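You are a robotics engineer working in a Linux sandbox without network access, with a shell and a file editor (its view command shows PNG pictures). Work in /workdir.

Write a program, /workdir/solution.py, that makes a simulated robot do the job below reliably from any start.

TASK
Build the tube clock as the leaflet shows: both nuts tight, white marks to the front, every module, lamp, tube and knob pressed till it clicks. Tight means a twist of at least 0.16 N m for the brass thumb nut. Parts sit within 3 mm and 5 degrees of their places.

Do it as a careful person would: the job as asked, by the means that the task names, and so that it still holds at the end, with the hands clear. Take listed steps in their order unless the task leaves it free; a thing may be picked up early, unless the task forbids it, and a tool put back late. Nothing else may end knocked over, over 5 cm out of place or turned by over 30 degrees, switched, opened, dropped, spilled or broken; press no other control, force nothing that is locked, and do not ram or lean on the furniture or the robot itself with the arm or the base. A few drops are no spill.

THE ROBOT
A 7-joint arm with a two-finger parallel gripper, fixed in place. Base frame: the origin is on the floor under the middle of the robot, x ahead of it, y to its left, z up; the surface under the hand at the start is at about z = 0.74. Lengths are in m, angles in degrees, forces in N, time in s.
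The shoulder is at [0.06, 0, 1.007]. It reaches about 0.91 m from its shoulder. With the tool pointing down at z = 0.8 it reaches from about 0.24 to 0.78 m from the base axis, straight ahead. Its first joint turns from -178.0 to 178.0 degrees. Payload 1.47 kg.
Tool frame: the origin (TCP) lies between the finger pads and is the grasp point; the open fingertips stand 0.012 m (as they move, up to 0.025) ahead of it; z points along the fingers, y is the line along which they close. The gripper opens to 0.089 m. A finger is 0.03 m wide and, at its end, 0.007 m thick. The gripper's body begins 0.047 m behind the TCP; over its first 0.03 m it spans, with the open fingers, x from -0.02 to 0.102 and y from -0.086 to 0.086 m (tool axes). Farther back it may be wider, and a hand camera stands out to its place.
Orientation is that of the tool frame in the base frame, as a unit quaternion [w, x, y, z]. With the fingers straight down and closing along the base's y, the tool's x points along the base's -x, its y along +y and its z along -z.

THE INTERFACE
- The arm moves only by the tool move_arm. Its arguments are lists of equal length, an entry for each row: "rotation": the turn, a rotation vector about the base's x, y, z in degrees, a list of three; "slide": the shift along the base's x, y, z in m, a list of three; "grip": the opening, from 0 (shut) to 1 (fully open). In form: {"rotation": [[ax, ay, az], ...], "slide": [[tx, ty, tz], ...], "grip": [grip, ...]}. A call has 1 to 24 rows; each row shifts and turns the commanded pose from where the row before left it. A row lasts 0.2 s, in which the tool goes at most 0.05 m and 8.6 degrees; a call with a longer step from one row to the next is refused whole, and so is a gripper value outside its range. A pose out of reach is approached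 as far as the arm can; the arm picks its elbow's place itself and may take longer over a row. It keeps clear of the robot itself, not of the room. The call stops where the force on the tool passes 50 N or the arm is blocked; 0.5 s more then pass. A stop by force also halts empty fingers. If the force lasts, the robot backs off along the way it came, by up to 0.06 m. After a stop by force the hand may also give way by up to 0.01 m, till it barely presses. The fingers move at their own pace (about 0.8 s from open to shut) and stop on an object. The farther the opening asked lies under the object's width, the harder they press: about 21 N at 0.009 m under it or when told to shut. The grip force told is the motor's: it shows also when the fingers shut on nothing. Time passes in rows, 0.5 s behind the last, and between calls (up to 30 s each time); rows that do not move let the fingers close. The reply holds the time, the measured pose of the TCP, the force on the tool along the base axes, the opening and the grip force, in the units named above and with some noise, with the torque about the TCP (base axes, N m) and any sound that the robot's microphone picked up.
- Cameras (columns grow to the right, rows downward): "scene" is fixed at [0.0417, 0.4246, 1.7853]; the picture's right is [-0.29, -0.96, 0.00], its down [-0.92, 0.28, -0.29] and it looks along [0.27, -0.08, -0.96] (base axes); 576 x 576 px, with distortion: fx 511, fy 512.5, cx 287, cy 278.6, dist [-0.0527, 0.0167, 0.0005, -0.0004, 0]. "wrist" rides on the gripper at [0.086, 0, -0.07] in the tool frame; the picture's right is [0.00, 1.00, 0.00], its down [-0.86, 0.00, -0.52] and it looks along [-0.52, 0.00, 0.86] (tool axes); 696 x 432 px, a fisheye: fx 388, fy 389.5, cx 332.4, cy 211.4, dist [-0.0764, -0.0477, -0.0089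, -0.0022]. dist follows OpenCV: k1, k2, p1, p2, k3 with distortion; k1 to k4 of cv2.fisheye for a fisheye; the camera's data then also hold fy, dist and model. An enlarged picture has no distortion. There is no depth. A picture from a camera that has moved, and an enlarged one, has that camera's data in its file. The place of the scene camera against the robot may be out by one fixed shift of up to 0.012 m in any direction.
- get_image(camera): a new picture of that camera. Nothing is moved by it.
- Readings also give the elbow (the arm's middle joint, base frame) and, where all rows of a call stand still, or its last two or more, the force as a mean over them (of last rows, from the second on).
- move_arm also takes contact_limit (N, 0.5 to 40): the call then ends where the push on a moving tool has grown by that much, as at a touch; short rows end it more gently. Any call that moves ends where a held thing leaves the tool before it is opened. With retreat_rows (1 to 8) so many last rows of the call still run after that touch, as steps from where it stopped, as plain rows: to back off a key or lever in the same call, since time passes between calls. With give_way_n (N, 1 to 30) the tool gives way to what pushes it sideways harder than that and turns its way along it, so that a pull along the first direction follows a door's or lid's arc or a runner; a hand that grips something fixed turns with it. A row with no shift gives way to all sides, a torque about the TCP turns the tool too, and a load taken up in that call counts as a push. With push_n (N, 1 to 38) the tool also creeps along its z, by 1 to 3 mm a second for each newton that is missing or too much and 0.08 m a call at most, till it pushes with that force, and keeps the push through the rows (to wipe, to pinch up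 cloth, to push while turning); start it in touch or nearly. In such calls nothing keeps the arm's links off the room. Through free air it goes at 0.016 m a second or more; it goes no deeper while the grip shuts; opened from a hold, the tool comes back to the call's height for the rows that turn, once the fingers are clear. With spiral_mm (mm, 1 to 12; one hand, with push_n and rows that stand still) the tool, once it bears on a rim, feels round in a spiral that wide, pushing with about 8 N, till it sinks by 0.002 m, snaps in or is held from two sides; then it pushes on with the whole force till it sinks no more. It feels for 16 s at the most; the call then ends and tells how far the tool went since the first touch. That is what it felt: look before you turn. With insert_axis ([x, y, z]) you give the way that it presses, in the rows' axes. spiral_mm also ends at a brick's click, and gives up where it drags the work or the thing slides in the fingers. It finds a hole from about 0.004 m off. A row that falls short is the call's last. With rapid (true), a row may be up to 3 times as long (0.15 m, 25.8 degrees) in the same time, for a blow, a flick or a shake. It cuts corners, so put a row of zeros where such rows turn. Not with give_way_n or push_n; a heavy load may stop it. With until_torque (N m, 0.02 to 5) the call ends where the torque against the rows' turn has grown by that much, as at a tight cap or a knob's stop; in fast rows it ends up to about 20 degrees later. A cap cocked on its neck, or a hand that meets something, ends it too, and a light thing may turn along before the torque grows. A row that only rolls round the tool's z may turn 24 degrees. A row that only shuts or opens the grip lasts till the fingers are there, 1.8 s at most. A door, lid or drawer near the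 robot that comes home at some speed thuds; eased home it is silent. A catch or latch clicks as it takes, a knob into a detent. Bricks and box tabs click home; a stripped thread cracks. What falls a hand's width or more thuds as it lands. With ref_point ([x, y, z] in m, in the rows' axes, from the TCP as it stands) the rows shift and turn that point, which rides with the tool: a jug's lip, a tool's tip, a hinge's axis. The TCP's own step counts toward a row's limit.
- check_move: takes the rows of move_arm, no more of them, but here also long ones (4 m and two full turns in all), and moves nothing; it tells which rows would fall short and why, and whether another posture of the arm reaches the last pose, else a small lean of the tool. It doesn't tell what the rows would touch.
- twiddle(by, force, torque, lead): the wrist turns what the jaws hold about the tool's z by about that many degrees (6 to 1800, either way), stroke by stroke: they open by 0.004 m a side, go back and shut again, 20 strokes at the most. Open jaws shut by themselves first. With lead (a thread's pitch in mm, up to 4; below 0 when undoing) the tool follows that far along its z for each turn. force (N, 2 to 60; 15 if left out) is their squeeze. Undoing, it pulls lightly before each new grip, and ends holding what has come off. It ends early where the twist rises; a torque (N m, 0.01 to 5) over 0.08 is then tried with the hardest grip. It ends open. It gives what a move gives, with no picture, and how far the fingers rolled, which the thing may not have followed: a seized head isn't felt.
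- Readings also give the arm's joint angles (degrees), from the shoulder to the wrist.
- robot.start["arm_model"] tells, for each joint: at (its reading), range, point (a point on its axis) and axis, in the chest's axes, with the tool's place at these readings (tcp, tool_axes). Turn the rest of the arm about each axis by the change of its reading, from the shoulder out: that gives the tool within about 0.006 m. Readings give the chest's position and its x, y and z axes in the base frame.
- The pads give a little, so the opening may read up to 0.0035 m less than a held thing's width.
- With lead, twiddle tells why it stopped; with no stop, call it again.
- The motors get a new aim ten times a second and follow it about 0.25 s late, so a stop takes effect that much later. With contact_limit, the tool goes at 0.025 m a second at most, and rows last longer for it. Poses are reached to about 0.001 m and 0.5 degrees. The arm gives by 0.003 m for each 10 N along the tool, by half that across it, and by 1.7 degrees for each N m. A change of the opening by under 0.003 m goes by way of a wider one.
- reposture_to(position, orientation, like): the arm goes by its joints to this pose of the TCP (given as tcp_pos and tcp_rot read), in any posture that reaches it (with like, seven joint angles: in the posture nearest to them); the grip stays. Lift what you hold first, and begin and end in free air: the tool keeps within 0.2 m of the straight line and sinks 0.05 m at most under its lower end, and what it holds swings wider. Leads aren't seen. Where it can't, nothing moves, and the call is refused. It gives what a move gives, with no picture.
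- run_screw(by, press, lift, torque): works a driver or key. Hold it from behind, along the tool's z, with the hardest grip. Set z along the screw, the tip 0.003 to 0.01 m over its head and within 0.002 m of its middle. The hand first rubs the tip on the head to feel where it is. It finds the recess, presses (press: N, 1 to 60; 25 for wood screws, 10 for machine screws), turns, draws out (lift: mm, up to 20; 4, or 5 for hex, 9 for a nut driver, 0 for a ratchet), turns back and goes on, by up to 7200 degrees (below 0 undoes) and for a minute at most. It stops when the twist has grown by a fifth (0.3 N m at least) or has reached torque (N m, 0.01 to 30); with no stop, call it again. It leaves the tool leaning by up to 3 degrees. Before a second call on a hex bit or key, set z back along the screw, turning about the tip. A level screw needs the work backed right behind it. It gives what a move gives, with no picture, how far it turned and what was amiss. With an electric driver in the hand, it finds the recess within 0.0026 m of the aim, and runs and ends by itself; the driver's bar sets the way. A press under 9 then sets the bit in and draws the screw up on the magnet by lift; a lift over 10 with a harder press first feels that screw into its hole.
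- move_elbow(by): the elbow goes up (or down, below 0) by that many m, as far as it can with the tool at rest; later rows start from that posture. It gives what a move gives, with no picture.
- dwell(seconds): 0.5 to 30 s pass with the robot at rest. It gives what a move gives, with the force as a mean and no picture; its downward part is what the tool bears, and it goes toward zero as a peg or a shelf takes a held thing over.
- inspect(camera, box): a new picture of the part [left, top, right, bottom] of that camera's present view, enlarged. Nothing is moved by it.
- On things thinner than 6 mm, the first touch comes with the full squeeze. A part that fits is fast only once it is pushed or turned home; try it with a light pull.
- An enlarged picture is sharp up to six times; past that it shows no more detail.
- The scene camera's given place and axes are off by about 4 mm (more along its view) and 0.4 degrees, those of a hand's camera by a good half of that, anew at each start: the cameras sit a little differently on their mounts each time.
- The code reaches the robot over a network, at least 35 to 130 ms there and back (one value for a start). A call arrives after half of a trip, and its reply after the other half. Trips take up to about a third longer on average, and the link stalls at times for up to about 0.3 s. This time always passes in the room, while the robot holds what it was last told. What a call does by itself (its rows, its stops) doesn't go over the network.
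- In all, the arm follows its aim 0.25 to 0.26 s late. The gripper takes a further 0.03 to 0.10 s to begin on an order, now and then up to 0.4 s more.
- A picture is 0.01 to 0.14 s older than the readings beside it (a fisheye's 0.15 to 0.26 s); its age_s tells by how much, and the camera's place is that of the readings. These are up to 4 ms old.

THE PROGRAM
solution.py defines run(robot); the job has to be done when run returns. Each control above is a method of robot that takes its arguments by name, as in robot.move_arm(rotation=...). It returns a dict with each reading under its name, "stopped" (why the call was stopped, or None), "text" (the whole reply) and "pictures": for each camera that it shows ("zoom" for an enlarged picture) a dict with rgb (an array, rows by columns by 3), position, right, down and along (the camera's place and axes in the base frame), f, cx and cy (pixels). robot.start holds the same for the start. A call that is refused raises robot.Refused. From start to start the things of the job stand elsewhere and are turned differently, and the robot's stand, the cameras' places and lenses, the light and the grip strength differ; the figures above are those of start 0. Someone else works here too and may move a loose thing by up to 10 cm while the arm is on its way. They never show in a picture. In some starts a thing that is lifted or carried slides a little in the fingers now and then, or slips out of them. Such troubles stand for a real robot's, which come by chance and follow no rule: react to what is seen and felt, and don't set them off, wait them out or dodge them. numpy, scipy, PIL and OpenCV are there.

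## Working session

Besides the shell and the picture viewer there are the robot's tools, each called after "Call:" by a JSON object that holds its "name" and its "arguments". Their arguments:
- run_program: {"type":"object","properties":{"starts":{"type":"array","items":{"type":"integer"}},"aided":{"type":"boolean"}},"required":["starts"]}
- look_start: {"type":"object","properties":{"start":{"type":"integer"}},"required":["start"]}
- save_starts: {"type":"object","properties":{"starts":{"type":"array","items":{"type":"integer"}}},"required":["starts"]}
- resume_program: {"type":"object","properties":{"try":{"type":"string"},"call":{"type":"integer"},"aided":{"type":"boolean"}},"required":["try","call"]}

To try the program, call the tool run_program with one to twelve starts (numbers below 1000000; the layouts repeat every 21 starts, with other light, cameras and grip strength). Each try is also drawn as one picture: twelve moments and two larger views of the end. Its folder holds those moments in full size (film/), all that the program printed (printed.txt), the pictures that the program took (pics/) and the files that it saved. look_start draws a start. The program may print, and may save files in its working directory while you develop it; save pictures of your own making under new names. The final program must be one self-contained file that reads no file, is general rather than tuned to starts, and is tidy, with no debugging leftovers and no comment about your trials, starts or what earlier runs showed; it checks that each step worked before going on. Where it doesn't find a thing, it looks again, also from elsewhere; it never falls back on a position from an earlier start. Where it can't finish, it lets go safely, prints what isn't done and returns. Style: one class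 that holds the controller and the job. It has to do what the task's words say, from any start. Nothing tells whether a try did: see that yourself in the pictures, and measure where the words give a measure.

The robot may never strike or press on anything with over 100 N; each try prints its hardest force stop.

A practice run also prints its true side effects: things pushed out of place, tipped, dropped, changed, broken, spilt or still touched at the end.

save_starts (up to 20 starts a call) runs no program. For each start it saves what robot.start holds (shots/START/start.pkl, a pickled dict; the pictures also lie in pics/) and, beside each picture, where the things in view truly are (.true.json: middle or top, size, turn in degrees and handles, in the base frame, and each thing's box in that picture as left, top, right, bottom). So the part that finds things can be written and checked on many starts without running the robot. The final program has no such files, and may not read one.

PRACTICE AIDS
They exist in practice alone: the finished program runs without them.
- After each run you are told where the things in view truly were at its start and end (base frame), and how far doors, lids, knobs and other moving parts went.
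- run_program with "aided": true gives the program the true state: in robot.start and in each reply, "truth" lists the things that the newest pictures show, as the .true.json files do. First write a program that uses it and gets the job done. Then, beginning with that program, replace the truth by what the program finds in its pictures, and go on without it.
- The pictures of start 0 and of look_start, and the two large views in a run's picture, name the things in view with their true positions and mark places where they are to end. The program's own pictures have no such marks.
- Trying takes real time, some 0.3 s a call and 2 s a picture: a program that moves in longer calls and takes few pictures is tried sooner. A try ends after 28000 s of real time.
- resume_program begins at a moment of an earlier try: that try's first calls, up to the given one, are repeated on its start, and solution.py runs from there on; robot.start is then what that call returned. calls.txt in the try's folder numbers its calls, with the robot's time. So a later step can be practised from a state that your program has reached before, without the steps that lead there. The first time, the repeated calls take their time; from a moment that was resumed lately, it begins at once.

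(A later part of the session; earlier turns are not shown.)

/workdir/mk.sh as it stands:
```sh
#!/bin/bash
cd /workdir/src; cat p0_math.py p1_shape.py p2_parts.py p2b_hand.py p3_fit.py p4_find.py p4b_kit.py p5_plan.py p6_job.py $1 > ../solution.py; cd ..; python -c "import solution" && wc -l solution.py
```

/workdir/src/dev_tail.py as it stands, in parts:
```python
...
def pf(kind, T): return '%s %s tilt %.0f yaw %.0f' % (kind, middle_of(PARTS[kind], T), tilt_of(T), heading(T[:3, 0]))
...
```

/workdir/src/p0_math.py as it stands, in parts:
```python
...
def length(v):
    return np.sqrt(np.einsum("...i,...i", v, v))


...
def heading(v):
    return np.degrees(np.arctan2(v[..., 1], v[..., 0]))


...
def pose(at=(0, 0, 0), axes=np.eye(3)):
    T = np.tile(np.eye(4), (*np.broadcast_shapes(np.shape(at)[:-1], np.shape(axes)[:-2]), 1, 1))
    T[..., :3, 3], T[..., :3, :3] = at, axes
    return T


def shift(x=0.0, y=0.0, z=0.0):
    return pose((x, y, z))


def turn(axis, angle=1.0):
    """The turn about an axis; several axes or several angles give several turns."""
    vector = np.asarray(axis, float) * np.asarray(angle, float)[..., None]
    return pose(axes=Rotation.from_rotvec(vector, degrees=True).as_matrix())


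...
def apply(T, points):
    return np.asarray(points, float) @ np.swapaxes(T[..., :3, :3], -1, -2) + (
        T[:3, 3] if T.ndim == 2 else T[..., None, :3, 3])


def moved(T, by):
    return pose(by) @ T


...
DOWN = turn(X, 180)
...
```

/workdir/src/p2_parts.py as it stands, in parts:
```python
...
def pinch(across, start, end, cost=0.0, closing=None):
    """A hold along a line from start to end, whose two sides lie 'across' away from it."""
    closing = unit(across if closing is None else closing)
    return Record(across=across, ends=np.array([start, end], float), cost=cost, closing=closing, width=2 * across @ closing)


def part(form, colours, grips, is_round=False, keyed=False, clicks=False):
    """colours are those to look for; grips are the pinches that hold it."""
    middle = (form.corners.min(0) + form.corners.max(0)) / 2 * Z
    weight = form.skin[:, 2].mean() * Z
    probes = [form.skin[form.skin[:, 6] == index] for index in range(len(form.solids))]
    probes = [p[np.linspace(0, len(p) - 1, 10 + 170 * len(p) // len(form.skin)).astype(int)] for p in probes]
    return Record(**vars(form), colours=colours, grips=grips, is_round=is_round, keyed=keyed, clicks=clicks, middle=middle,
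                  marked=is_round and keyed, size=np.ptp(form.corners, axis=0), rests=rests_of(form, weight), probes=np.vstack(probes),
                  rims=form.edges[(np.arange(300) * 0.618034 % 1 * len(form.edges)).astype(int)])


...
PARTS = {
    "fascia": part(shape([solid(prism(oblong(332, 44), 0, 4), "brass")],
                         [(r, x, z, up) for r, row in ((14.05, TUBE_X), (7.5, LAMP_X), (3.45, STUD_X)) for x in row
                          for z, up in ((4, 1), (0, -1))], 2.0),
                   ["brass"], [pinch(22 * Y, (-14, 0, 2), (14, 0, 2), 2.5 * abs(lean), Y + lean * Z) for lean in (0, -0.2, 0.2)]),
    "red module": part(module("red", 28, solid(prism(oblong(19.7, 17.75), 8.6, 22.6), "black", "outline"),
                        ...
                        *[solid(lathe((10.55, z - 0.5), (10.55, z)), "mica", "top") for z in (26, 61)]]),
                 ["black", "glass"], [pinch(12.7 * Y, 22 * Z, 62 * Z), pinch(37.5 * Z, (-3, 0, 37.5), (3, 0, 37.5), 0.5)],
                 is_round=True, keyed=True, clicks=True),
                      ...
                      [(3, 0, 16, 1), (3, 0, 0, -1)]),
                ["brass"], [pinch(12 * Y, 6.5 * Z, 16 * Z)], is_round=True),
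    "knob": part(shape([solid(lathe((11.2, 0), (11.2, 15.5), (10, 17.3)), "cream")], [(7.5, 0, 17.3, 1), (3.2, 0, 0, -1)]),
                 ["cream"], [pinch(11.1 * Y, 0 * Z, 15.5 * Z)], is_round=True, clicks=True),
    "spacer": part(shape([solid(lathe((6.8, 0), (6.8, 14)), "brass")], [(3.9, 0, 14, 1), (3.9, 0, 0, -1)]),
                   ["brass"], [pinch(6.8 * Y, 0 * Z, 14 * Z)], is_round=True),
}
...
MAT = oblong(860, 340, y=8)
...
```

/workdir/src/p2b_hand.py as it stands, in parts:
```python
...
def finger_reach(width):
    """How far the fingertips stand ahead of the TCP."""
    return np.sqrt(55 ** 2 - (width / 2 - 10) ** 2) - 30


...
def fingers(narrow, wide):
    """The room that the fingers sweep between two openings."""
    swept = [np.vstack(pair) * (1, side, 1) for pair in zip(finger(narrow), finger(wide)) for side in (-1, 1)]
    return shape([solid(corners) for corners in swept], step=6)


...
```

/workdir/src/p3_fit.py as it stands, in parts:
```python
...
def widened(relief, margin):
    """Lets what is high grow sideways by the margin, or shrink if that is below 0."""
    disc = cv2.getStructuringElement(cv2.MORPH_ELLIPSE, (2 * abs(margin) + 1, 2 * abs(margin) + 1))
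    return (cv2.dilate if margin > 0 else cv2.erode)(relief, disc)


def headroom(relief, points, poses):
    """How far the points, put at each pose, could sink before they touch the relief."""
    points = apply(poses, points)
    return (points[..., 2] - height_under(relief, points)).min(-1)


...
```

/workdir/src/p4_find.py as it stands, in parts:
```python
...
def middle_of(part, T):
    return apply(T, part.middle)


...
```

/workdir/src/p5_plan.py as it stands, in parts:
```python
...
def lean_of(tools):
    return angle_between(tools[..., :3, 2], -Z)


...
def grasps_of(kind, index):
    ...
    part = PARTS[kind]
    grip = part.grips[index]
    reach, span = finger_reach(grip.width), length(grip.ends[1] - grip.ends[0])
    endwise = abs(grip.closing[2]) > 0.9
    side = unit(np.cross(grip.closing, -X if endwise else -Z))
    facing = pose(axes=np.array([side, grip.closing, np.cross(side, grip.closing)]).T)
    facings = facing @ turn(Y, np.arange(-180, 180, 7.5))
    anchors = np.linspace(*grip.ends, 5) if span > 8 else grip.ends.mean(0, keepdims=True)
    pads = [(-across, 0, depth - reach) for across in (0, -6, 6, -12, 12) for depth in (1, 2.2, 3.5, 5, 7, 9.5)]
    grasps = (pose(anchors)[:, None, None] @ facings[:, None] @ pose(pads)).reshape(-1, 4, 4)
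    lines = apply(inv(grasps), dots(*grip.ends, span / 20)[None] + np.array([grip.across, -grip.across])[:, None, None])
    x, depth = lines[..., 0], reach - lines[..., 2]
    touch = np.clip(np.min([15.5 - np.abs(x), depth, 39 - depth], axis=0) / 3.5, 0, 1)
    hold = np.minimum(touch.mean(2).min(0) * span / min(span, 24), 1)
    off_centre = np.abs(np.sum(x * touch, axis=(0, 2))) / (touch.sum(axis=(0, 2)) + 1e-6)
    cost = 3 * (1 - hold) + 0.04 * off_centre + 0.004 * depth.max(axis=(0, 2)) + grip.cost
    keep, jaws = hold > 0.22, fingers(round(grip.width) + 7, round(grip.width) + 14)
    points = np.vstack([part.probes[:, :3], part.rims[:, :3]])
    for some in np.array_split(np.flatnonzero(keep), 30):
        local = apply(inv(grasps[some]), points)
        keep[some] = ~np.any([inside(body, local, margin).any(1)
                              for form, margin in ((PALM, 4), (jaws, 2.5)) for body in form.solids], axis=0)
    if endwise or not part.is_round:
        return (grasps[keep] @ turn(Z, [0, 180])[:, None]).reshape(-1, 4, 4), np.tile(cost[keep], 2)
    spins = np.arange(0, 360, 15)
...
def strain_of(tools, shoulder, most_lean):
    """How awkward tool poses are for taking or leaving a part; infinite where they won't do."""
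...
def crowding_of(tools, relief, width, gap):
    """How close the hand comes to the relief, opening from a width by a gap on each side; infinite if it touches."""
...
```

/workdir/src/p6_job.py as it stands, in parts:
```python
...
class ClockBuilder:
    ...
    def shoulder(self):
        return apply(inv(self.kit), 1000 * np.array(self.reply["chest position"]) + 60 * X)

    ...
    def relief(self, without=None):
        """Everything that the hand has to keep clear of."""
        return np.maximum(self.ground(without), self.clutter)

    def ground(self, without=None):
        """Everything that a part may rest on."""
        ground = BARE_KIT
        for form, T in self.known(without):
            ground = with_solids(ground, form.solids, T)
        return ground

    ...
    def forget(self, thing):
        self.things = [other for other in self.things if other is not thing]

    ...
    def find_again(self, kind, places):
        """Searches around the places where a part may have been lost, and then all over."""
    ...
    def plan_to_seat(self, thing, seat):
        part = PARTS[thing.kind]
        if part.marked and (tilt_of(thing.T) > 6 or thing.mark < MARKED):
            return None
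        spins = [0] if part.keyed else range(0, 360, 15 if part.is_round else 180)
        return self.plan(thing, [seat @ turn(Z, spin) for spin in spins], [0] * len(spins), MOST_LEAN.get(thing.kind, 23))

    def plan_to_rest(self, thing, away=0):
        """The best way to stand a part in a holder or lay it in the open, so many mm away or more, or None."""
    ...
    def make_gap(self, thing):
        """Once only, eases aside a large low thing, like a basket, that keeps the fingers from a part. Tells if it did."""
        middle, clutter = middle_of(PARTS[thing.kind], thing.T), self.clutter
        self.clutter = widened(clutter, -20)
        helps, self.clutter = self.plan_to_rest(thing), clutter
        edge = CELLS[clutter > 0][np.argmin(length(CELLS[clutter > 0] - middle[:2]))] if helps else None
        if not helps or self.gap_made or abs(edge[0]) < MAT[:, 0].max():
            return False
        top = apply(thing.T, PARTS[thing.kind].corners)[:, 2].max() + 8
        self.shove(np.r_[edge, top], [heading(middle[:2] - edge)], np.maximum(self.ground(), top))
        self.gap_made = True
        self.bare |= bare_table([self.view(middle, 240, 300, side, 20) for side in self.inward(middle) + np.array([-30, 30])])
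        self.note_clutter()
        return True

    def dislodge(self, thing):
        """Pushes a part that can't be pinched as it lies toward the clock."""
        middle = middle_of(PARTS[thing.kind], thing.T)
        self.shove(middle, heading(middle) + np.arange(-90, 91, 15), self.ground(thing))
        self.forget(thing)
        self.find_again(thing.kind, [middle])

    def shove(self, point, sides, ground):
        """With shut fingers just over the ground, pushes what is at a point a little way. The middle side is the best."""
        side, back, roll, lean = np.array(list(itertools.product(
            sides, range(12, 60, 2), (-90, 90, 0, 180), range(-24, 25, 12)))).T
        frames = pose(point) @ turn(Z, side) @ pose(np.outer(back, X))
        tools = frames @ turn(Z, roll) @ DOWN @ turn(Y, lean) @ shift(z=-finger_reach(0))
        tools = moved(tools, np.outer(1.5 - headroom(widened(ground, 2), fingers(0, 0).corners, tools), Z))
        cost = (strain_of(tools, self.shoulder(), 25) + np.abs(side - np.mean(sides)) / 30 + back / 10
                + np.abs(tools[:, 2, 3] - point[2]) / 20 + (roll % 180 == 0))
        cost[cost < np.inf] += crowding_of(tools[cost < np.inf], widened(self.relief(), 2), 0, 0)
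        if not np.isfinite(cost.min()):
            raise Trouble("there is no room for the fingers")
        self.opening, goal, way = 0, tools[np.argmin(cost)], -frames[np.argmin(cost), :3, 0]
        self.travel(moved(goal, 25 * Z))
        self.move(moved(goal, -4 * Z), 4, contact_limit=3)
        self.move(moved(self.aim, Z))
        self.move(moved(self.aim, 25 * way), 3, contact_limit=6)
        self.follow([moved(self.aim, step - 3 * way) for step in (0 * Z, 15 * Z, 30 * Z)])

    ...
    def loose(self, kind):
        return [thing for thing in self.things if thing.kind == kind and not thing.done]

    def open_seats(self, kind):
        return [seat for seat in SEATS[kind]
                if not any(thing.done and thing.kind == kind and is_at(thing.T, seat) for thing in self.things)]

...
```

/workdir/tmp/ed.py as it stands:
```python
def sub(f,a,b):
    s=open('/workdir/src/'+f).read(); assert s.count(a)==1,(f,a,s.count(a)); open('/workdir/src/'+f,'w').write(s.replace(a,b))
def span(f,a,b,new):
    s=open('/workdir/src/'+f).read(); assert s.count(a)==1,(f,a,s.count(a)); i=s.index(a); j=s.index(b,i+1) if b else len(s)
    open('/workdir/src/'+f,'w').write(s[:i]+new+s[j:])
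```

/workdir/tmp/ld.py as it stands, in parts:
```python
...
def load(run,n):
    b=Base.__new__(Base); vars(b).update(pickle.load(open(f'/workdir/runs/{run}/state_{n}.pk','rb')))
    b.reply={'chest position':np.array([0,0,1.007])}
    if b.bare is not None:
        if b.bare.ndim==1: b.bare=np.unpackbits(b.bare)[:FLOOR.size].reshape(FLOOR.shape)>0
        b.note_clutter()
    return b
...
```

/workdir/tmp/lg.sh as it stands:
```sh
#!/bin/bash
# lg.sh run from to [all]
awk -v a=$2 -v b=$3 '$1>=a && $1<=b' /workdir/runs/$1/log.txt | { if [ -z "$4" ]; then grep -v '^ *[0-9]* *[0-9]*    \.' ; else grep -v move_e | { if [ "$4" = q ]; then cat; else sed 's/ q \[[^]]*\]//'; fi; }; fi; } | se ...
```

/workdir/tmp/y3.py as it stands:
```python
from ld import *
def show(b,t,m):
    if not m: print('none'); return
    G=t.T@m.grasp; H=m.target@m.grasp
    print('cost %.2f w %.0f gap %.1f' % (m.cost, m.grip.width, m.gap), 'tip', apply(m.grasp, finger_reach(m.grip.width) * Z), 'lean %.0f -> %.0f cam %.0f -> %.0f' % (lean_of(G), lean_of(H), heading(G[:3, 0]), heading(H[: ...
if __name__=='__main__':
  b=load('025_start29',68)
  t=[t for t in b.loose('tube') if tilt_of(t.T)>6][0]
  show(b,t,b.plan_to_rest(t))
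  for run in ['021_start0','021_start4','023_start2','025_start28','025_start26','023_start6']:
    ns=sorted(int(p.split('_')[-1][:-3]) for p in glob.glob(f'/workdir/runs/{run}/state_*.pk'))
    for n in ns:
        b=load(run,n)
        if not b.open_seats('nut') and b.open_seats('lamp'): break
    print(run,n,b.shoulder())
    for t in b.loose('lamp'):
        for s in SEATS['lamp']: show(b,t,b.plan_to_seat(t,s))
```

```bash
cd /workdir; tmp/lg.sh 023_start2 0 2000 | grep -n -i "fascia" | head -30 | cut -c1-170; ls runs/023_start2/state* | tr '\n' ' '; tmp/lg.sh 030_start37 255 300 | cut -c1-170 | head -40
```

```text
35: 49 91 ADD fascia [ 2. -168.4 -1.1] tilt 22 yaw 1 sup 0.66 mark 0.00
91: 142 330 ATTEMPT fascia [ 0. 0. 38.] real 555
92: 142 330 EXAMINE fascia [ 2. -168.4 -1.1] tilt 22 yaw 1
95: 148 348 SEEN fascia [ 2.4 -168.3 -0.5] tilt 22 yaw -179 sup 0.74 mark 0.00 views 2
102: 155 373 look [ 2.4 -168.3 -0. ] 330 TRUE gold fascia [ 2.7 -160.3 2.3] tilt 6 yaw -180
103: 157 376 look [ 2.4 -168.3 -0. ] 330 TRUE gold fascia [ 2.7 -160.3 2.3] tilt 6 yaw -180
104: 160 385 look [ 2.4 -168.3 -0. ] 330 TRUE gold fascia [ 2.7 -160.3 2.3] tilt 6 yaw -180
105: 160 385 ADD fascia [ 2.2 -160.3 1.9] tilt 7 yaw 0 sup 0.77 mark 0.00
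106: 160 385 ATTEMPT fascia [ 0. 0. 38.] real 618
107: 160 385 EXAMINE fascia [ 2.2 -160.3 1.9] tilt 7 yaw 0
109: 162 390 SEEN fascia [ 2.6 -160.1 2.1] tilt 5 yaw -0 sup 0.87 mark 0.00 views 1
110: 162 390 PLAN 0.1s cost 3.05 w 44 gap 6.5 tip [-14. 0. -0.2] lean 5 -> 0 cam 180 -> 180 to fascia [ 0. 0. 40.] tilt 0 yaw 0
111: 165 400 look [ 2.6 -160.1 2.1] 362 TRUE gold fascia [ 2.7 -160.3 2.3] tilt 6 yaw -180
112: 169 405 PICKED fascia [ 2.5 -160.1 1.8] tilt 5 yaw -0
113: 173 410 look [-1.8 0.7 59.8] 372 TRUE gold fascia [-2.3 0.3 60.3] tilt 0 yaw -180
114: 173 410 HOLD fascia [-1.8 0.7 59.8] tilt 0 yaw -0 by [ 0.1 -0.2 0.3] [0. 0. 0.] grip 27.1
115: 178 416 look [ 0. 0. 40.] 362 TRUE gold fascia [-0.2 1. 40.3] tilt 0 yaw -180
runs/023_start2/state_104.pk runs/023_start2/state_122.pk runs/023_start2/state_13.pk runs/023_start2/state_142.pk runs/023_start2/state_160.pk runs/023_start2/state_178.pk runs/023_start2/state_249.pk runs/023_start2/state_320.pk runs/023_start2/state_337.pk runs/023_start2/state_356.pk runs/023_start2/state_375.pk runs/023_start2/state_390.pk runs/023_start2/state_408.pk runs/023_start2/state_426.pk runs/023_start2/state_444.pk runs/023_start2/state_467.pk runs/023_start2/state_481.pk runs/023_start2/state_49.pk runs/023_start2/state_500.pk runs/023_start2/state_518.pk runs/023_start2/state_68.pk runs/023_start2/state_86.pk  258 599 look [ -0.8 -110.1 0. ] 330 TRUE gold fascia [ 0.2 -46.4 14.3] tilt 37 yaw 0
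 260 602 look [ -0.8 -110.1 0. ] 330 TRUE gold fascia [ 0.2 -46.4 14.3] tilt 37 yaw 0
 263 611 look [ -0.8 -110.1 0. ] 330 TRUE gold fascia [ 0.2 -46.4 14.3] tilt 37 yaw 0
 263 611 ADD fascia [ 0.1 -47.1 14.9] tilt 32 yaw -180 sup 0.58 mark 0.00
 263 611 ATTEMPT fascia [ 0. 0. 38.] real 781
 263 611 EXAMINE fascia [ 0.1 -47.1 14.9] tilt 32 yaw -180
 265 617 look [ 0.1 -47.1 14.9] 392
 268 628 look [ 0.4 -47.6 15.6] 392
 268 628 SEEN fascia [ 0.1 -46.6 13.4] tilt 32 yaw -180 sup 0.54 mark 0.00 views 2
 268 628 PLAN 0.0s none
 268 628 PLAN 0.0s none
 268 628 PLAN 0.0s none
 268 628 PLAN 0.0s none
 268 628 PLAN 0.0s none
 268 628 PLAN 0.0s none
 268 628 PLAN 0.0s none
 275 646 look [ 0.1 -46.6 0. ] 330 TRUE gold fascia [ -0.5 -42.9 15.3] tilt 42 yaw 0
 277 649 look [ 0.1 -46.6 0. ] 330 TRUE gold fascia [ -0.5 -42.9 15.3] tilt 42 yaw 0
 280 659 look [ 0.1 -46.6 0. ] 330 TRUE gold fascia [ -0.5 -42.9 15.3] tilt 42 yaw 0
 280 659 ADD fascia [ -0.5 -43.4 15.7] tilt 42 yaw -180 sup 0.56 mark 0.00
 280 659 ATTEMPT fascia [ 0. 0. 38.] real 825
 280 659 EXAMINE fascia [ -0.5 -43.4 15.7] tilt 42 yaw -180
 282 664 look [ -0.5 -43.4 15.7] 392
 285 675 look [ -0.3 -43.2 15.3] 392
 285 675 SEEN fascia [ -0.4 -42.9 14.9] tilt 37 yaw -180 sup 0.63 mark 0.00 views 2
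 285 675 PLAN 0.0s none
 285 675 PLAN 0.0s none
 285 675 PLAN 0.0s none
 285 675 PLAN 0.0s none
 285 675 PLAN 0.0s none
 285 675 PLAN 0.0s none
 285 675 PLAN 0.0s none
 292 694 look [ -0.4 -42.9 0. ] 330 TRUE gold fascia [ -0.6 -40. 16.3] tilt 47 yaw 0
 295 704 look [ -0.4 -42.9 0. ] 330 TRUE gold fascia [ -0.6 -40. 16.3] tilt 47 yaw 0
 297 706 look [ -0.4 -42.9 0. ] 330 TRUE gold fascia [ -0.6 -40. 16.3] tilt 47 yaw 0
 297 706 ADD fascia [ -0.6 -40. 16.9] tilt 41 yaw -180 sup 0.44 mark 0.00
 297 706 ATTEMPT fascia [ 0. 0. 38.] real 866
 297 706 EXAMINE fascia [ -0.6 -40. 16.9] tilt 41 yaw -180
 299 712 look [ -0.6 -40. 16.9] 392
```

```bash
cd /workdir/tmp; cat > e.py <<'E'
from ed import *
sub('p5_plan.py','''for depth in (1, 2.2, 3.5, 5, 7, 9.5)]''','''for depth in (1, 2.2, 3.5, 5, 7, 9.5, 12)]''')
sub('p5_plan.py','''    keep, jaws = hold > 0.22''','''    if kind == "fascia":  # A thin plate needs pad below it, to slide on.
        cost += 0.15 * np.maximum(12 - depth.min(axis=(0, 2)), 0)
    keep, jaws = hold > 0.22''')
sub('p2_parts.py','''def part(form,''','''def end_to_end(height):
    return pinch(height / 2 * Z, (-3, 0, height / 2), (3, 0, height / 2), 0.5)


def part(form,''')
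sub('p2_parts.py','''pinch(37.5 * Z, (-3, 0, 37.5), (3, 0, 37.5), 0.5)]''','''end_to_end(75)]''')
sub('p2_parts.py','''[pinch(12 * Y, 6.5 * Z, 16 * Z)]''','''[pinch(12 * Y, 6.5 * Z, 16 * Z), end_to_end(16)]''')
sub('p2_parts.py','''[pinch(11.1 * Y, 0 * Z, 15.5 * Z)]''','''[pinch(11.1 * Y, 0 * Z, 15.5 * Z), end_to_end(17.3)]''')
sub('p2_parts.py','''[pinch(6.8 * Y, 0 * Z, 14 * Z)]''','''[pinch(6.8 * Y, 0 * Z, 14 * Z), end_to_end(14)]''')
sub('p6_job.py','''        self.shove(np.r_[edge, top], [heading(middle[:2] - edge)], np.maximum(self.ground(), top))
''','''        self.shove(np.r_[edge, top], [heading(middle[:2] - edge)], [0], np.maximum(self.ground(), top))
''')
span('p6_job.py','''    def dislodge(self, thing):''','''        frames = pose(point)''','''    def dislodge(self, thing):
        """Pushes a part that can't be pinched as it lies a little way, where that is free and leads onto the mat."""
        part, sides = PARTS[thing.kind], np.arange(0, 360, 15)
        middle, ways = middle_of(part, thing.T), -turn(Z, sides)[:, None, :3, 0] * np.arange(0, 25, 8)[:, None]
        room = headroom(self.relief(thing), part.skin[::3, :3], moved(thing.T, ways))
        climb = np.maximum(room[:, :1] - room, 0).mean(1)
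        ends = (middle + ways[:, -1])[:, :2]
        astray = length(ends - np.clip(ends, MAT.min(0) + 20, MAT.max(0) - 20))
        self.shove(middle, sides, climb / 2 + astray / 4 + 2 * self.rng.random(len(sides)), self.ground(thing))
        self.forget(thing)
        self.find_again(thing.kind, [middle])

    def shove(self, point, sides, costs, ground):
        """With shut fingers just over the ground, pushes what is at a point a little way, from one of the sides."""
        side, back, roll, lean = np.array(list(itertools.product(
            sides, range(12, 60, 2), (-90, 90, 0, 180), range(-24, 25, 12)))).T
''')
sub('p6_job.py','''np.abs(side - np.mean(sides)) / 30 + back / 10''','''np.repeat(costs, len(side) // len(sides)) + back / 10''')
E
python e.py; cd ..; ./mk.sh dev_tail.py; cd tmp; cat > z2.py <<'E'
from ld import *
from y3 import show
def tryit(run,n,kind,which=0):
    b=load(run,n); b.gap_made=False; b.opening=0; b.held=None
    t=b.loose(kind)[which]; print(run,n,pf(kind,t.T))
    t0=time.time(); show(b,t,b.plan_to_seat(t,b.open_seats(kind)[0])); show(b,t,b.plan_to_rest(t)); print('%.1fs'%(time.time()-t0))
    class Stop(Exception): pass
    def travel(goal): print('  shove tips', apply(goal,finger_reach(0)*Z)-25*Z, 'lean',lean_of(goal).round()); raise Stop
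    b.travel=travel
    for k in range(3):
        try: b.dislodge(t)
        except (Stop,Trouble) as e: print(e,end='')
tryit('023_start2',142,'fascia'); tryit('023_start2',160,'fascia'); tryit('030_start37',263,'fascia'); tryit('030_start41',194,'spacer')
ns=sorted(int(p.split('_')[-1][:-3]) for p in glob.glob('/workdir/runs/030_start17/state_*.pk'))
for n in ns:
    b=load('030_start17',n)
    if not b.open_seats('spacer'): break
tryit('030_start17',n,'fascia')
E
python z2.py
```

```text
1877 solution.py
023_start2 142 fascia [   2.  -168.4   -1.1] tilt 22 yaw 1
none
none
9.6s
  shove tips [  18.  -196.1   -5. ] lean 24.0
  shove tips [   2.  -198.4   -7.7] lean 12.0
  shove tips [   2.  -198.4   -7.7] lean 12.0
023_start2 160 fascia [   2.2 -160.3    1.9] tilt 7 yaw 0
cost 4.70 w 44 gap 6.5 tip [5.4 0.  0.1] lean 10 -> 8 cam 179 -> 180 last -34.0 -60.0 to fascia [ 0.  0. 40.] tilt 0 yaw 0
cost 5.01 w 44 gap 6.5 tip [5.4 0.  0.1] lean 10 -> 8 cam 179 -> 180 last -34.0 -51.0 to fascia [   0. -110.   16.] tilt 0 yaw 0
0.5s
  shove tips [  12. -197.   -5.] lean 24.0
  shove tips [   2.2 -198.3   -7.7] lean 12.0
  shove tips [  12. -197.   -5.] lean 24.0
030_start37 263 fascia [  0.1 -47.1  14.9] tilt 32 yaw -180
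none
none
0.4s
  shove tips [ 21.3 -25.9  35.5] lean 0.0
  shove tips [ 13.1 -24.6  29.5] lean 0.0
  shove tips [ 13.1 -24.6  29.5] lean 0.0
030_start41 194 spacer [-113.8   48.9   30.8] tilt 90 yaw -21
none
cost 10.12 w 14 gap 3.5 tip [0.4 6.5 2.7] lean 52 -> 38 cam 69 -> 30 last 138.0 13.0 to spacer [399. -93.  15.] tilt 0 yaw -56
7.1s
  shove tips [-122.2   57.4   38.5] lean 0.0
  shove tips [-122.2   57.4   38.5] lean 0.0
  shove tips [-107.8   59.3   41. ] lean 12.0
030_start17 139 fascia [  -0.1 -110.    16.1] tilt 0 yaw -0
cost 0.22 w 44 gap 6.5 tip [  0.   0. -10.] lean 0 -> 0 cam 180 -> 180 last -88.0 -89.0 to fascia [ 0.  0. 40.] tilt 0 yaw 0
cost 0.65 w 44 gap 6.5 tip [  0.   0. -10.] lean 0 -> 0 cam 180 -> 180 last -88.0 -88.0 to fascia [   0. -110.   16.] tilt 0 yaw 0
0.7s
  shove tips [ 10.7 -69.4   1.5] lean 0.0
  shove tips [  -0.1 -148.     1.5] lean 0.0
  shove tips [ 10.7 -69.4   1.5] lean 0.0
```

```bash
cd /workdir/tmp; cat > e.py <<'E'
from ed import *
span('p6_job.py','''    def shove(self, point''','''        if not np.isfinite(cost.min()):''','''    def shove(self, point, sides, costs, ground):
        """With shut fingers just over the ground, pushes what is under a point a little way, from one of the sides."""
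        side, back, roll, lean = np.array(list(itertools.product(
            sides, range(12, 60, 2), (-90, 90, 0, 180), range(-24, 25, 12)))).T
        frames, tips = pose(point) @ turn(Z, side) @ pose(np.outer(back, X)), fingers(0, 0).corners
        tools = frames @ turn(Z, roll) @ DOWN @ turn(Y, lean) @ shift(z=-finger_reach(0))
        tools = moved(tools, np.outer(1.5 - headroom(widened(ground, 2), tips, tools), Z))
        depth = point[2] - apply(tools, tips)[..., 2].min(1)
        cost = strain_of(tools, self.shoulder(), 25) + np.repeat(costs, len(side) // len(sides)) + back / 10 + (roll % 180 == 0)
        cost = np.where(depth > 1, cost + np.maximum(6 - depth, 0) / 3, np.inf)
        cost[cost < np.inf] += crowding_of(tools[cost < np.inf], widened(self.relief(), 2), 0, 0)
''')
sub('p6_job.py','''        self.shove(np.r_[edge, top], [heading(middle[:2] - edge)], [0], np.maximum(self.ground(), top))
''','''        self.shove(np.r_[edge, top + 8], [heading(middle[:2] - edge)], [0], np.maximum(self.ground(), top))
''')
sub('p6_job.py','''        self.shove(middle, sides, climb''','''        top = np.r_[middle[:2], apply(thing.T, part.corners)[:, 2].max()]
        self.shove(top, sides, climb''')
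E
python e.py; cd ..; ./mk.sh dev_tail.py; cd tmp; python z2.py | grep -v '^cost\|^none'
```

```text
1879 solution.py
023_start2 142 fascia [   2.  -168.4   -1.1] tilt 22 yaw 1
9.0s
  shove tips [  18.  -196.1   -5. ] lean 24.0
  shove tips [   2.  -198.4   -7.7] lean 12.0
  shove tips [   2.  -198.4   -7.7] lean 12.0
023_start2 160 fascia [   2.2 -160.3    1.9] tilt 7 yaw 0
0.6s
  shove tips [  12. -197.   -5.] lean 24.0
  shove tips [   2.2 -198.3   -7.7] lean 12.0
  shove tips [  12. -197.   -5.] lean 24.0
030_start37 263 fascia [  0.1 -47.1  14.9] tilt 32 yaw -180
0.3s
  shove tips [ 27.8 -31.1  31. ] lean 24.0
  shove tips [ 27.8 -31.1  31. ] lean 24.0
  shove tips [ 27.8 -31.1  31. ] lean 24.0
030_start41 194 spacer [-113.8   48.9   30.8] tilt 90 yaw -21
5.9s
  shove tips [-109.6   64.4   33.3] lean 12.0
  shove tips [-120.    25.7   29.5] lean 0.0
  shove tips [-109.6   64.4   33.3] lean 12.0
030_start17 139 fascia [  -0.1 -110.    16.1] tilt 0 yaw -0
0.5s
  shove tips [ 10.7 -69.4   1.5] lean 0.0
  shove tips [  -0.1 -148.     1.5] lean 0.0
  shove tips [ 10.7 -69.4   1.5] lean 0.0
```

Call:
{"name": "run_program", "arguments": {"starts": [41,37,23], "aided": true}}

```text
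start 41: the program ran to its end; ended at 701 s after 291 calls; force stops 0; side effects: none; picture: runs/031_start41/film.png
truly, at the start (base frame, m): brass spacer middle [0.016, 0.759, 0.759], turned 75.0 degrees; brass spacer middle [-0.13, 0.545, 0.747], turned -129.0 degrees; gold fascia middle [0.175, 0.344, 0.768], turned -45.0 degrees; brass thumb nut middle [0.354, 0.17, 0.76], turned -45.0 degrees; brass thumb nut middle [0.396, 0.127, 0.76], turned -45.0 degrees; digit tube middle [0.088, 0.612, 0.793], turned -45.0 degrees; digit tube middle [0.042, 0.658, 0.793], turned -10.0 degrees; digit tube middle [-0.004, 0.704, 0.793], turned -95.0 degrees; digit tube middle [0.442, 0.258, 0.793], turned -25.0 degrees; digit tube middle [0.488, 0.212, 0.793], turned -115.0 degrees; digit tube middle [0.491, 0.128, 0.774], turned -131.0 degrees; colon lamp middle [-0.053, 0.647, 0.787], turned -45.0 degrees; colon lamp middle [0.448, 0.097, 0.762], turned -55.0 degrees; red power module middle [0.148, 0.679, 0.768], turned -45.0 degrees; blue timer module middle [0.085, 0.742, 0.766], turned 45.0 degrees; yellow receiver module middle [0.509, 0.318, 0.767], turned -45.0 degrees
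truly, at the end (base frame, m): brass spacer middle [-0.13, 0.545, 0.747], turned -129.0 degrees; gold fascia middle [0.175, 0.344, 0.768], turned -45.0 degrees; brass thumb nut middle [0.354, 0.17, 0.76], turned -45.0 degrees; brass thumb nut middle [0.396, 0.127, 0.76], turned -45.0 degrees; digit tube middle [0.442, 0.258, 0.793], turned -25.0 degrees; digit tube middle [0.488, 0.212, 0.793], turned -115.0 degrees; digit tube middle [0.534, 0.168, 0.793], turned 110.0 degrees; colon lamp middle [0.015, 0.579, 0.758], turned -74.0 degrees; red power module middle [0.244, 0.515, 0.791], turned -45.0 degrees; blue timer module middle [0.411, 0.184, 0.761], turned 45.0 degrees; yellow receiver module middle [0.509, 0.318, 0.767], turned -45.0 degrees; cream setting knob middle [0.552, 0.273, 0.761], turned 22.0 degrees; cream setting knob middle [0.597, 0.23, 0.761], turned -45.0 degrees; clock plinth middle [0.272, 0.442, 0.776], turned -45.0 degrees; tube clock work board middle [0.258, 0.428, 0.753], turned -45.0 degrees; tube clock leaflet middle [0.508, 0.593, 0.873], turned -47.0 degrees
Trying again: the blue module has slipped.
Giving up: a blue module couldn't be put in place.
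Not done: blue module, yellow module, spacer, fascia, nut, lamp, tube, knob.

start 37: the program ran to its end; ended at 1362 s after 640 calls; force stops 0; side effects: none; picture: runs/031_start37/film.png
truly, at the start (base frame, m): brass spacer middle [0.002, 0.562, 0.747], turned 136.0 degrees; brass spacer middle [0.394, 0.612, 0.759], turned -81.0 degrees; gold fascia middle [0.316, 0.344, 0.768], turned -45.0 degrees; brass thumb nut middle [0.495, 0.17, 0.76], turned -45.0 degrees; brass thumb nut middle [0.537, 0.127, 0.76], turned -45.0 degrees; digit tube middle [0.23, 0.612, 0.793], turned -45.0 degrees; digit tube middle [0.247, 0.685, 0.765], turned -45.0 degrees; digit tube middle [0.138, 0.704, 0.793], turned -95.0 degrees; digit tube middle [0.583, 0.258, 0.793], turned -25.0 degrees; digit tube middle [0.629, 0.212, 0.793], turned -115.0 degrees; digit tube middle [0.675, 0.166, 0.793], turned -45.0 degrees; colon lamp middle [0.088, 0.647, 0.787], turned -45.0 degrees; colon lamp middle [0.619, 0.117, 0.787], turned -45.0 degrees; red power module middle [0.29, 0.679, 0.768], turned -44.0 degrees; blue timer module middle [0.226, 0.743, 0.766], turned 44.0 degrees; yellow receiver module middle [0.675, 0.319, 0.762], turned -81.0 degrees
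truly, at the end (base frame, m): gold fascia middle [0.393, 0.422, 0.792], turned -45.0 degrees; brass thumb nut middle [0.501, 0.315, 0.802], turned -152.0 degrees; brass thumb nut middle [0.286, 0.53, 0.802], turned -102.0 degrees; digit tube middle [0.313, 0.503, 0.817], turned -45.0 degrees; digit tube middle [0.381, 0.435, 0.817], turned -46.0 degrees; digit tube middle [0.338, 0.477, 0.817], turned -45.0 degrees; digit tube middle [0.474, 0.342, 0.817], turned -44.0 degrees; digit tube middle [0.449, 0.367, 0.817], turned -45.0 degrees; digit tube middle [0.406, 0.409, 0.817], turned -45.0 degrees; colon lamp middle [0.36, 0.456, 0.811], turned -46.0 degrees; colon lamp middle [0.428, 0.388, 0.811], turned -44.0 degrees; red power module middle [0.385, 0.516, 0.79], turned -45.0 degrees; blue timer module middle [0.436, 0.465, 0.788], turned -46.0 degrees; yellow receiver module middle [0.487, 0.413, 0.789], turned -45.0 degrees; cream setting knob middle [0.534, 0.367, 0.797], turned -16.0 degrees; cream setting knob middle [0.741, 0.249, 0.761], turned -120.0 degrees
Trying again: the spacer is no longer where it was.
Trying again: the knob didn't go in.
Trying again: the arm didn't get to its place.
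Trying again: the arm didn't get to its place.
Giving up: dev: too many troubles.
Not done: knob.

start 23: the program ran to its end; ended at 792 s after 283 calls; force stops 1, the hardest at 50 N; side effects: none; picture: runs/031_start23/film.png
truly, at the start (base frame, m): brass spacer middle [0.324, 0.584, 0.759], turned 1.0 degrees; brass spacer middle [0.161, 0.618, 0.759], turned -174.0 degrees; gold fascia middle [0.135, 0.302, 0.752], turned 136.0 degrees; brass thumb nut middle [0.334, 0.163, 0.76], turned -155.0 degrees; brass thumb nut middle [0.38, 0.137, 0.76], turned 20.0 degrees; digit tube middle [0.088, 0.612, 0.793], turned -45.0 degrees; digit tube middle [0.042, 0.658, 0.793], turned -10.0 degrees; digit tube middle [-0.004, 0.704, 0.793], turned -95.0 degrees; digit tube middle [0.442, 0.258, 0.793], turned -25.0 degrees; digit tube middle [0.488, 0.212, 0.793], turned -115.0 degrees; digit tube middle [0.534, 0.166, 0.793], turned -45.0 degrees; colon lamp middle [-0.053, 0.647, 0.787], turned -45.0 degrees; colon lamp middle [0.477, 0.117, 0.787], turned -45.0 degrees; red power module middle [0.148, 0.679, 0.768], turned -45.0 degrees; blue timer module middle [0.085, 0.742, 0.766], turned 45.0 degrees; yellow receiver module middle [0.509, 0.318, 0.767], turned -45.0 degrees
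truly, at the end (base frame, m): brass spacer middle [0.36, 0.315, 0.783], turned -90.0 degrees; brass spacer middle [0.146, 0.53, 0.783], turned 150.0 degrees; gold fascia middle [0.142, 0.305, 0.754], turned 135.0 degrees; brass thumb nut middle [0.334, 0.163, 0.76], turned -155.0 degrees; brass thumb nut middle [0.38, 0.137, 0.76], turned 20.0 degrees; digit tube middle [0.088, 0.612, 0.793], turned -45.0 degrees; digit tube middle [0.042, 0.658, 0.793], turned -10.0 degrees; digit tube middle [-0.004, 0.704, 0.793], turned -95.0 degrees; digit tube middle [0.442, 0.258, 0.793], turned -25.0 degrees; digit tube middle [0.488, 0.212, 0.793], turned -115.0 degrees; digit tube middle [0.534, 0.166, 0.793], turned -45.0 degrees; colon lamp middle [-0.053, 0.647, 0.787], turned -45.0 degrees; colon lamp middle [0.477, 0.117, 0.787], turned -45.0 degrees; red power module middle [0.245, 0.515, 0.791], turned -45.0 degrees; blue timer module middle [0.295, 0.464, 0.787], turned -45.0 degrees; yellow receiver module middle [0.346, 0.414, 0.788], turned -44.0 degrees
Giving up: a fascia couldn't be put in place.
Not done: fascia, nut, lamp, tube, knob.
```

```bash
cd /workdir; tmp/lg.sh 031_start41 50 300 | grep -v ' look ' | grep -v ' ADD ' | cut -c1-170 | head -90
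```

```text
 50 93 PLAN 7.2s cost 3.21 w 25 gap 6.5 tip [ 6.1 0.1 23.9] lean 31 -> 38 cam 91 -> -29 to tube [380. 18. 41.] tilt 0 yaw 150
 50 93 ATTEMPT tube None real 169
 50 93 EXAMINE tube [376.8 -40.1 21.5] tilt 69 yaw -92
 55 139 SEEN tube [376.6 -40. 21.9] tilt 70 yaw -87 sup 0.69 mark 1.05 views 2
 55 139 PLAN 2.0s cost 3.19 w 25 gap 6.5 tip [ 6.9 -0.1 32.9] lean 32 -> 38 cam 92 -> -30 to tube [380. 18. 41.] tilt 0 yaw 150
 62 156 PICKED tube [376.6 -39.9 21.8] tilt 70 yaw -90
 67 165 HOLD tube [379.8 19.3 59.1] tilt 0 yaw 150 by [-2.5 1.5 0.6] [ 0. -3.1 -0. ] grip 25.6
 73 178 PLAN 5.4s cost 18.11 w 12 gap 6.5 tip [-0.2 3.5 36.2] lean 8 -> 0 cam 80 -> -149 to lamp [-280.6 -57.4 6.2] tilt 90 yaw -59
 73 178 ATTEMPT lamp None real 234
 73 178 EXAMINE lamp [368. -91.9 10. ] tilt 98 yaw 170
 79 200 SEEN lamp [368. -92. 10.2] tilt 99 yaw -10 sup 0.60 mark 0.08 views 2
 79 200 PLAN 0.9s cost 18.20 w 12 gap 6.5 tip [ 0.3 -3.5 36.2] lean 9 -> 0 cam 79 -> 61 to lamp [-279.7 -56.4 6.2] tilt 90 yaw -29
 86 215 PICKED lamp [368.2 -91.9 10.1] tilt 99 yaw -10
 89 222 HOLD lamp [-282.4 -55.5 15.1] tilt 90 yaw -29 by [-0.1 -0.2 0.3] [ 0. 0.2 -0. ] grip 28.0
 93 227 PLAN 1.0s cost 8.28 w 12 gap 6.5 tip [-0.4 4.9 34.7] lean 45 -> 45 cam 61 -> -86 to lamp [375. -57. 35.1] tilt 0 yaw 180
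 93 227 ATTEMPT lamp None real 275
 93 227 EXAMINE lamp [-279.7 -56.4 6.2] tilt 90 yaw -29
 98 243 SEEN lamp [-280.5 -55.4 6.2] tilt 90 yaw 151 sup 0.72 mark 0.52 views 2
 98 243 PLAN 0.9s cost 18.19 w 12 gap 6.5 tip [ 0.5 3.5 36.2] lean 0 -> 0 cam 61 -> 61 to lamp [-279.7 -56.4 6.2] tilt 90 yaw 151
 106 261 PICKED lamp [-280.5 -55.6 6.3] tilt 91 yaw 151
 109 264 HOLD lamp [-279.5 -57.5 15.9] tilt 90 yaw 151 by [ 0. -0. 0.] [0. 0. 0.] grip 25.4
 113 269 ATTEMPT red module [-72.7 60. 26. ] real 315
 113 269 EXAMINE red module [-255. 108.3 16.4] tilt 0 yaw -0
 115 273 SEEN red module [-255. 108.1 16.4] tilt 0 yaw 0 sup 0.75 mark 0.00 views 1
 115 273 PLAN 14.0s cost 1.03 w 20 gap 6.5 tip [ 0. 0. 11.1] lean 0 -> 0 cam -180 -> 180 to red module [-72.7 60. 37.4] tilt 0 yaw 0
 122 300 PICKED red module [-254.9 108.2 16.5] tilt 0 yaw -0
 125 305 HOLD red module [-71.2 59.2 56.6] tilt 0 yaw -0 by [-1.5 0. -0.4] [-0.1 -0.6 0. ] grip 26.8
 131 315 ATTEMPT blue module [ 0. 60. 26.] real 370
 131 315 EXAMINE blue module [-345. 108.4 13.8] tilt 0 yaw 90
 134 322 SEEN blue module [-345. 108.2 13.8] tilt 0 yaw 90 sup 0.91 mark 0.00 views 1
 134 322 PLAN 33.7s cost 3.46 w 23 gap 6.5 tip [10.3 5.9 14.7] lean 15 -> 15 cam 120 -> 30 to blue module [ 0. 60. 34.8] tilt 0 yaw 0
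 140 363 PICKED blue module [-344.9 108.3 13.8] tilt 0 yaw 90
 142 368 RECOVER : the blue module has slipped
 152 390 ATTEMPT blue module [ 0. 60. 26.] real 453
 152 390 EXAMINE blue module [-160.4 204.6 0.6] tilt 155 yaw -117
 157 407 SEEN blue module [-160.2 205. 0.1] tilt 154 yaw -117 sup 0.77 mark 0.00 views 2
 157 407 PLAN 0.1s none
 157 407 PLAN 0.4s cost 27.21 w 28 gap 3.5 tip [-0.4 0. 12.8] lean 19 -> 8 cam -118 -> -165 to blue module [-208. -121. 8.8] tilt 180 yaw -165
 164 420 PICKED blue module [-160.2 205. 0.1] tilt 154 yaw -117
 167 426 HOLD blue module [-205.9 -123.2 17.6] tilt 180 yaw -165 by [-0. -0. -0.4] [-0.1 1.4 -0.1] grip 24.9
 171 431 ATTEMPT blue module [ 0. 60. 26.] real 490
 171 431 EXAMINE blue module [-208. -121. 8.8] tilt 180 yaw -165
 177 449 SEEN blue module [-207.9 -121.1 9.8] tilt 179 yaw -165 sup 0.78 mark 0.00 views 2
 177 449 PLAN 1.6s none
 177 449 PLAN 2.2s cost 25.64 w 28 gap 6.5 tip [ 6. 0. 11.3] lean 1 -> 0 cam -165 -> 165 to blue module [-208. -121. 8.8] tilt 180 yaw 165
 183 465 PICKED blue module [-208. -120.8 9.4] tilt 179 yaw -165
 186 469 HOLD blue module [-206.9 -122.2 19.5] tilt 180 yaw 165 by [0. 0. 0.] [ 0. 0. -0.] grip 25.4
 190 475 ATTEMPT blue module [ 0. 60. 26.] real 534
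 190 475 EXAMINE blue module [-208. -121. 8.8] tilt 180 yaw 165
 196 492 SEEN blue module [-207.9 -121.6 9.3] tilt 180 yaw 165 sup 0.78 mark 0.00 views 2
 196 492 PLAN 1.3s none
 196 492 PLAN 1.9s cost 25.56 w 28 gap 6.5 tip [ 0. 0. 11.3] lean 0 -> 0 cam 165 -> 165 to blue module [-208. -121. 8.8] tilt 180 yaw 165
 202 508 PICKED blue module [-207.9 -121.3 8.9] tilt 180 yaw 165
 205 511 HOLD blue module [-206.9 -122.2 19.9] tilt 180 yaw 165 by [0. 0. 0.] [-0. -0. 0.] grip 25.6
 209 517 ATTEMPT blue module [ 0. 60. 26.] real 576
 209 517 EXAMINE blue module [-208. -121. 8.8] tilt 180 yaw 165
 215 534 SEEN blue module [-208. -120.9 8.9] tilt 180 yaw 165 sup 0.86 mark 0.00 views 2
 215 534 PLAN 1.4s none
 215 534 PLAN 1.9s cost 25.57 w 28 gap 6.5 tip [ 6. 0. 11.3] lean 0 -> 0 cam 165 -> 15 to blue module [ 384. -112. 8.8] tilt 180 yaw 15
 221 550 PICKED blue module [-208. -120.9 8.9] tilt 180 yaw 165
 225 558 HOLD blue module [ 383.7 -112.3 18.7] tilt 180 yaw 15 by [ 0.1 -0. 0.3] [ 0. -1.5 -0.1] grip 25.5
 229 563 ATTEMPT blue module [ 0. 60. 26.] real 619
 229 563 EXAMINE blue module [ 384. -112. 8.8] tilt 180 yaw 15
 234 578 SEEN blue module [ 383.7 -111.6 9.4] tilt 180 yaw 15 sup 0.88 mark 0.00 views 2
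 234 578 PLAN 2.0s none
 234 578 PLAN 2.5s cost 25.62 w 28 gap 6.5 tip [ 6. 0. 11.3] lean 0 -> 0 cam 15 -> 165 to blue module [-208. -121. 8.8] tilt 180 yaw 165
 242 599 PICKED blue module [ 383.7 -111.6 9.3] tilt 180 yaw 15
 246 607 HOLD blue module [-208.5 -121. 19.3] tilt 180 yaw 165 by [ 0.3 -0.1 -0.1] [-0.3 0.8 -0. ] grip 25.9
 250 612 ATTEMPT blue module [ 0. 60. 26.] real 663
 250 612 EXAMINE blue module [-208. -121. 8.8] tilt 180 yaw 165
 256 629 SEEN blue module [-208.8 -121.2 9.3] tilt 180 yaw 165 sup 0.84 mark 0.00 views 2
 256 629 PLAN 1.4s none
 256 629 PLAN 1.7s cost 25.56 w 28 gap 6.5 tip [ 0. 0. 11.3] lean 0 -> 0 cam 165 -> 165 to blue module [-208. -121. 8.8] tilt 180 yaw 165
 262 645 PICKED blue module [-208.8 -121.1 9.3] tilt 180 yaw 165
 265 648 HOLD blue module [-207.7 -120.2 18.3] tilt 180 yaw 165 by [ 0. 0. -0.] [-0. 0. -0.] grip 25.4
 269 653 ATTEMPT blue module [ 0. 60. 26.] real 703
 269 653 EXAMINE blue module [-208. -121. 8.8] tilt 180 yaw 165
 275 670 SEEN blue module [-208.1 -120. 9.2] tilt 180 yaw 165 sup 0.84 mark 0.00 views 2
 275 670 PLAN 1.3s none
 275 670 PLAN 1.7s cost 25.54 w 28 gap 6.5 tip [ 0. 0. 11.3] lean 0 -> 0 cam 165 -> 90 to blue module [280. -56. 8.8] tilt 180 yaw 90
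 281 686 PICKED blue module [-208. -119.9 9. ] tilt 180 yaw 165
 284 692 HOLD blue module [281.5 -57.4 19.7] tilt 180 yaw 90 by [0. 0. 0.] [ 0. -0. -0.] grip 25.5
 288 697 RECOVER : a blue module couldn't be put in place
```

```bash
cd /workdir; tmp/lg.sh 031_start23 140 300 | grep -v ' look .* 330'  | cut -c1-150 | uniq | head -50; grep -n "force on the tool" runs/031_start23/log.txt | grep -v "changed by" | cut -c1-260 | head
```

```text
 143 369 look [152. 0. 31.] 44 TRUE brass spacer [151.6 0.2 30.6] tilt 0 yaw -45
 143 369 SITS True
 143 369 ATTEMPT fascia [ 0. 0. 38.] real 459
 143 369 EXAMINE fascia [ 1.9 -168.2 -1. ] tilt 22 yaw 1
 146 376 look [ 1.9 -168.2 -1. ] 392
 149 387 look [ 1.8 -168. -1.2] 392
 149 387 SEEN fascia [ 1.9 -168.1 -1. ] tilt 22 yaw 1 sup 0.79 mark 0.00 views 2
 149 387 PLAN 9.4s none
 149 387 PLAN 0.1s none
 161 431 ADD fascia [ 1.8 -159.5 2.8] tilt 18 yaw -180 sup 0.84 mark 0.00
 161 431 ATTEMPT fascia [ 0. 0. 38.] real 524
 161 431 EXAMINE fascia [ 1.8 -159.5 2.8] tilt 18 yaw -180
 163 437 look [ 1.8 -159.5 2.8] 392
 166 448 look [ 1.5 -159.2 2.2] 392
 166 448 SEEN fascia [ 1.5 -159.2 2. ] tilt 18 yaw -180 sup 0.84 mark 0.00 views 2
 166 448 PLAN 0.1s none
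 178 484 ADD fascia [ 7. -152.4 7.2] tilt 29 yaw -1 sup 0.72 mark 0.00
 178 484 ATTEMPT fascia [ 0. 0. 38.] real 576
 178 484 EXAMINE fascia [ 7. -152.4 7.2] tilt 29 yaw -1
 180 491 look [ 7. -152.4 7.2] 392
 183 502 look [ 7. -152.1 6.5] 392
 183 502 SEEN fascia [ 7.1 -152.2 6.9] tilt 31 yaw -1 sup 0.75 mark 0.00 views 2
 183 502 PLAN 0.0s none
 195 534 ADD fascia [ 7.1 -154.9 5.8] tilt 29 yaw -1 sup 0.71 mark 0.00
 195 534 ATTEMPT fascia [ 0. 0. 38.] real 625
 195 534 EXAMINE fascia [ 7.1 -154.9 5.8] tilt 29 yaw -1
 197 540 look [ 7.1 -154.9 5.8] 392
 200 552 look [ 6.8 -154.6 5.3] 392
 200 552 SEEN fascia [ 6.9 -154.6 5.6] tilt 30 yaw -1 sup 0.80 mark 0.00 views 2
 200 552 PLAN 0.0s none
 212 584 ADD fascia [ 7.1 -158.9 2.7] tilt 22 yaw 0 sup 0.80 mark 0.00
 212 584 ATTEMPT fascia [ 0. 0. 38.] real 673
 212 584 EXAMINE fascia [ 7.1 -158.9 2.7] tilt 22 yaw 0
 214 590 look [ 7.1 -158.9 2.7] 392
 217 602 look [ 7. -158.8 2.4] 392
 217 602 SEEN fascia [ 7. -158.8 2.6] tilt 22 yaw -0 sup 0.84 mark 0.00 views 2
 217 602 PLAN 0.1s none
 217 602 PLAN 0.0s none
 217 602 PLAN 0.1s none
 229 634 ADD fascia [ 7.1 -162.5 1.4] tilt 33 yaw -180 sup 0.69 mark 0.00
 229 634 ATTEMPT fascia [ 0. 0. 38.] real 722
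 229 634 EXAMINE fascia [ 7.1 -162.5 1.4] tilt 33 yaw -180
 231 640 look [ 7.1 -162.5 1.4] 392
 234 652 look [ 6.8 -162.4 1. ] 392
 234 652 SEEN fascia [ 7.2 -162.6 1.4] tilt 34 yaw 180 sup 0.72 mark 0.00 views 2
 234 652 PLAN 0.0s none
 246 684 ADD fascia [ 6.8 -162.5 1.4] tilt 34 yaw -180 sup 0.67 mark 0.00
 246 684 ATTEMPT fascia [ 0. 0. 38.] real 768
 246 684 EXAMINE fascia [ 6.8 -162.5 1.4] tilt 34 yaw -180
 248 691 look [ 6.8 -162.5 1.4] 392
408: 270   766    . move_a 8 {'contact_limit': 3} [   7.7 -190.    14.7] lean 12 F [ 0.6  0.  -0.4] Mz 0.01 w 0.2 q [ 53  -5  30 161 -18  29 -52] stopped in row 8: the force on the tool passed its limit at   
```

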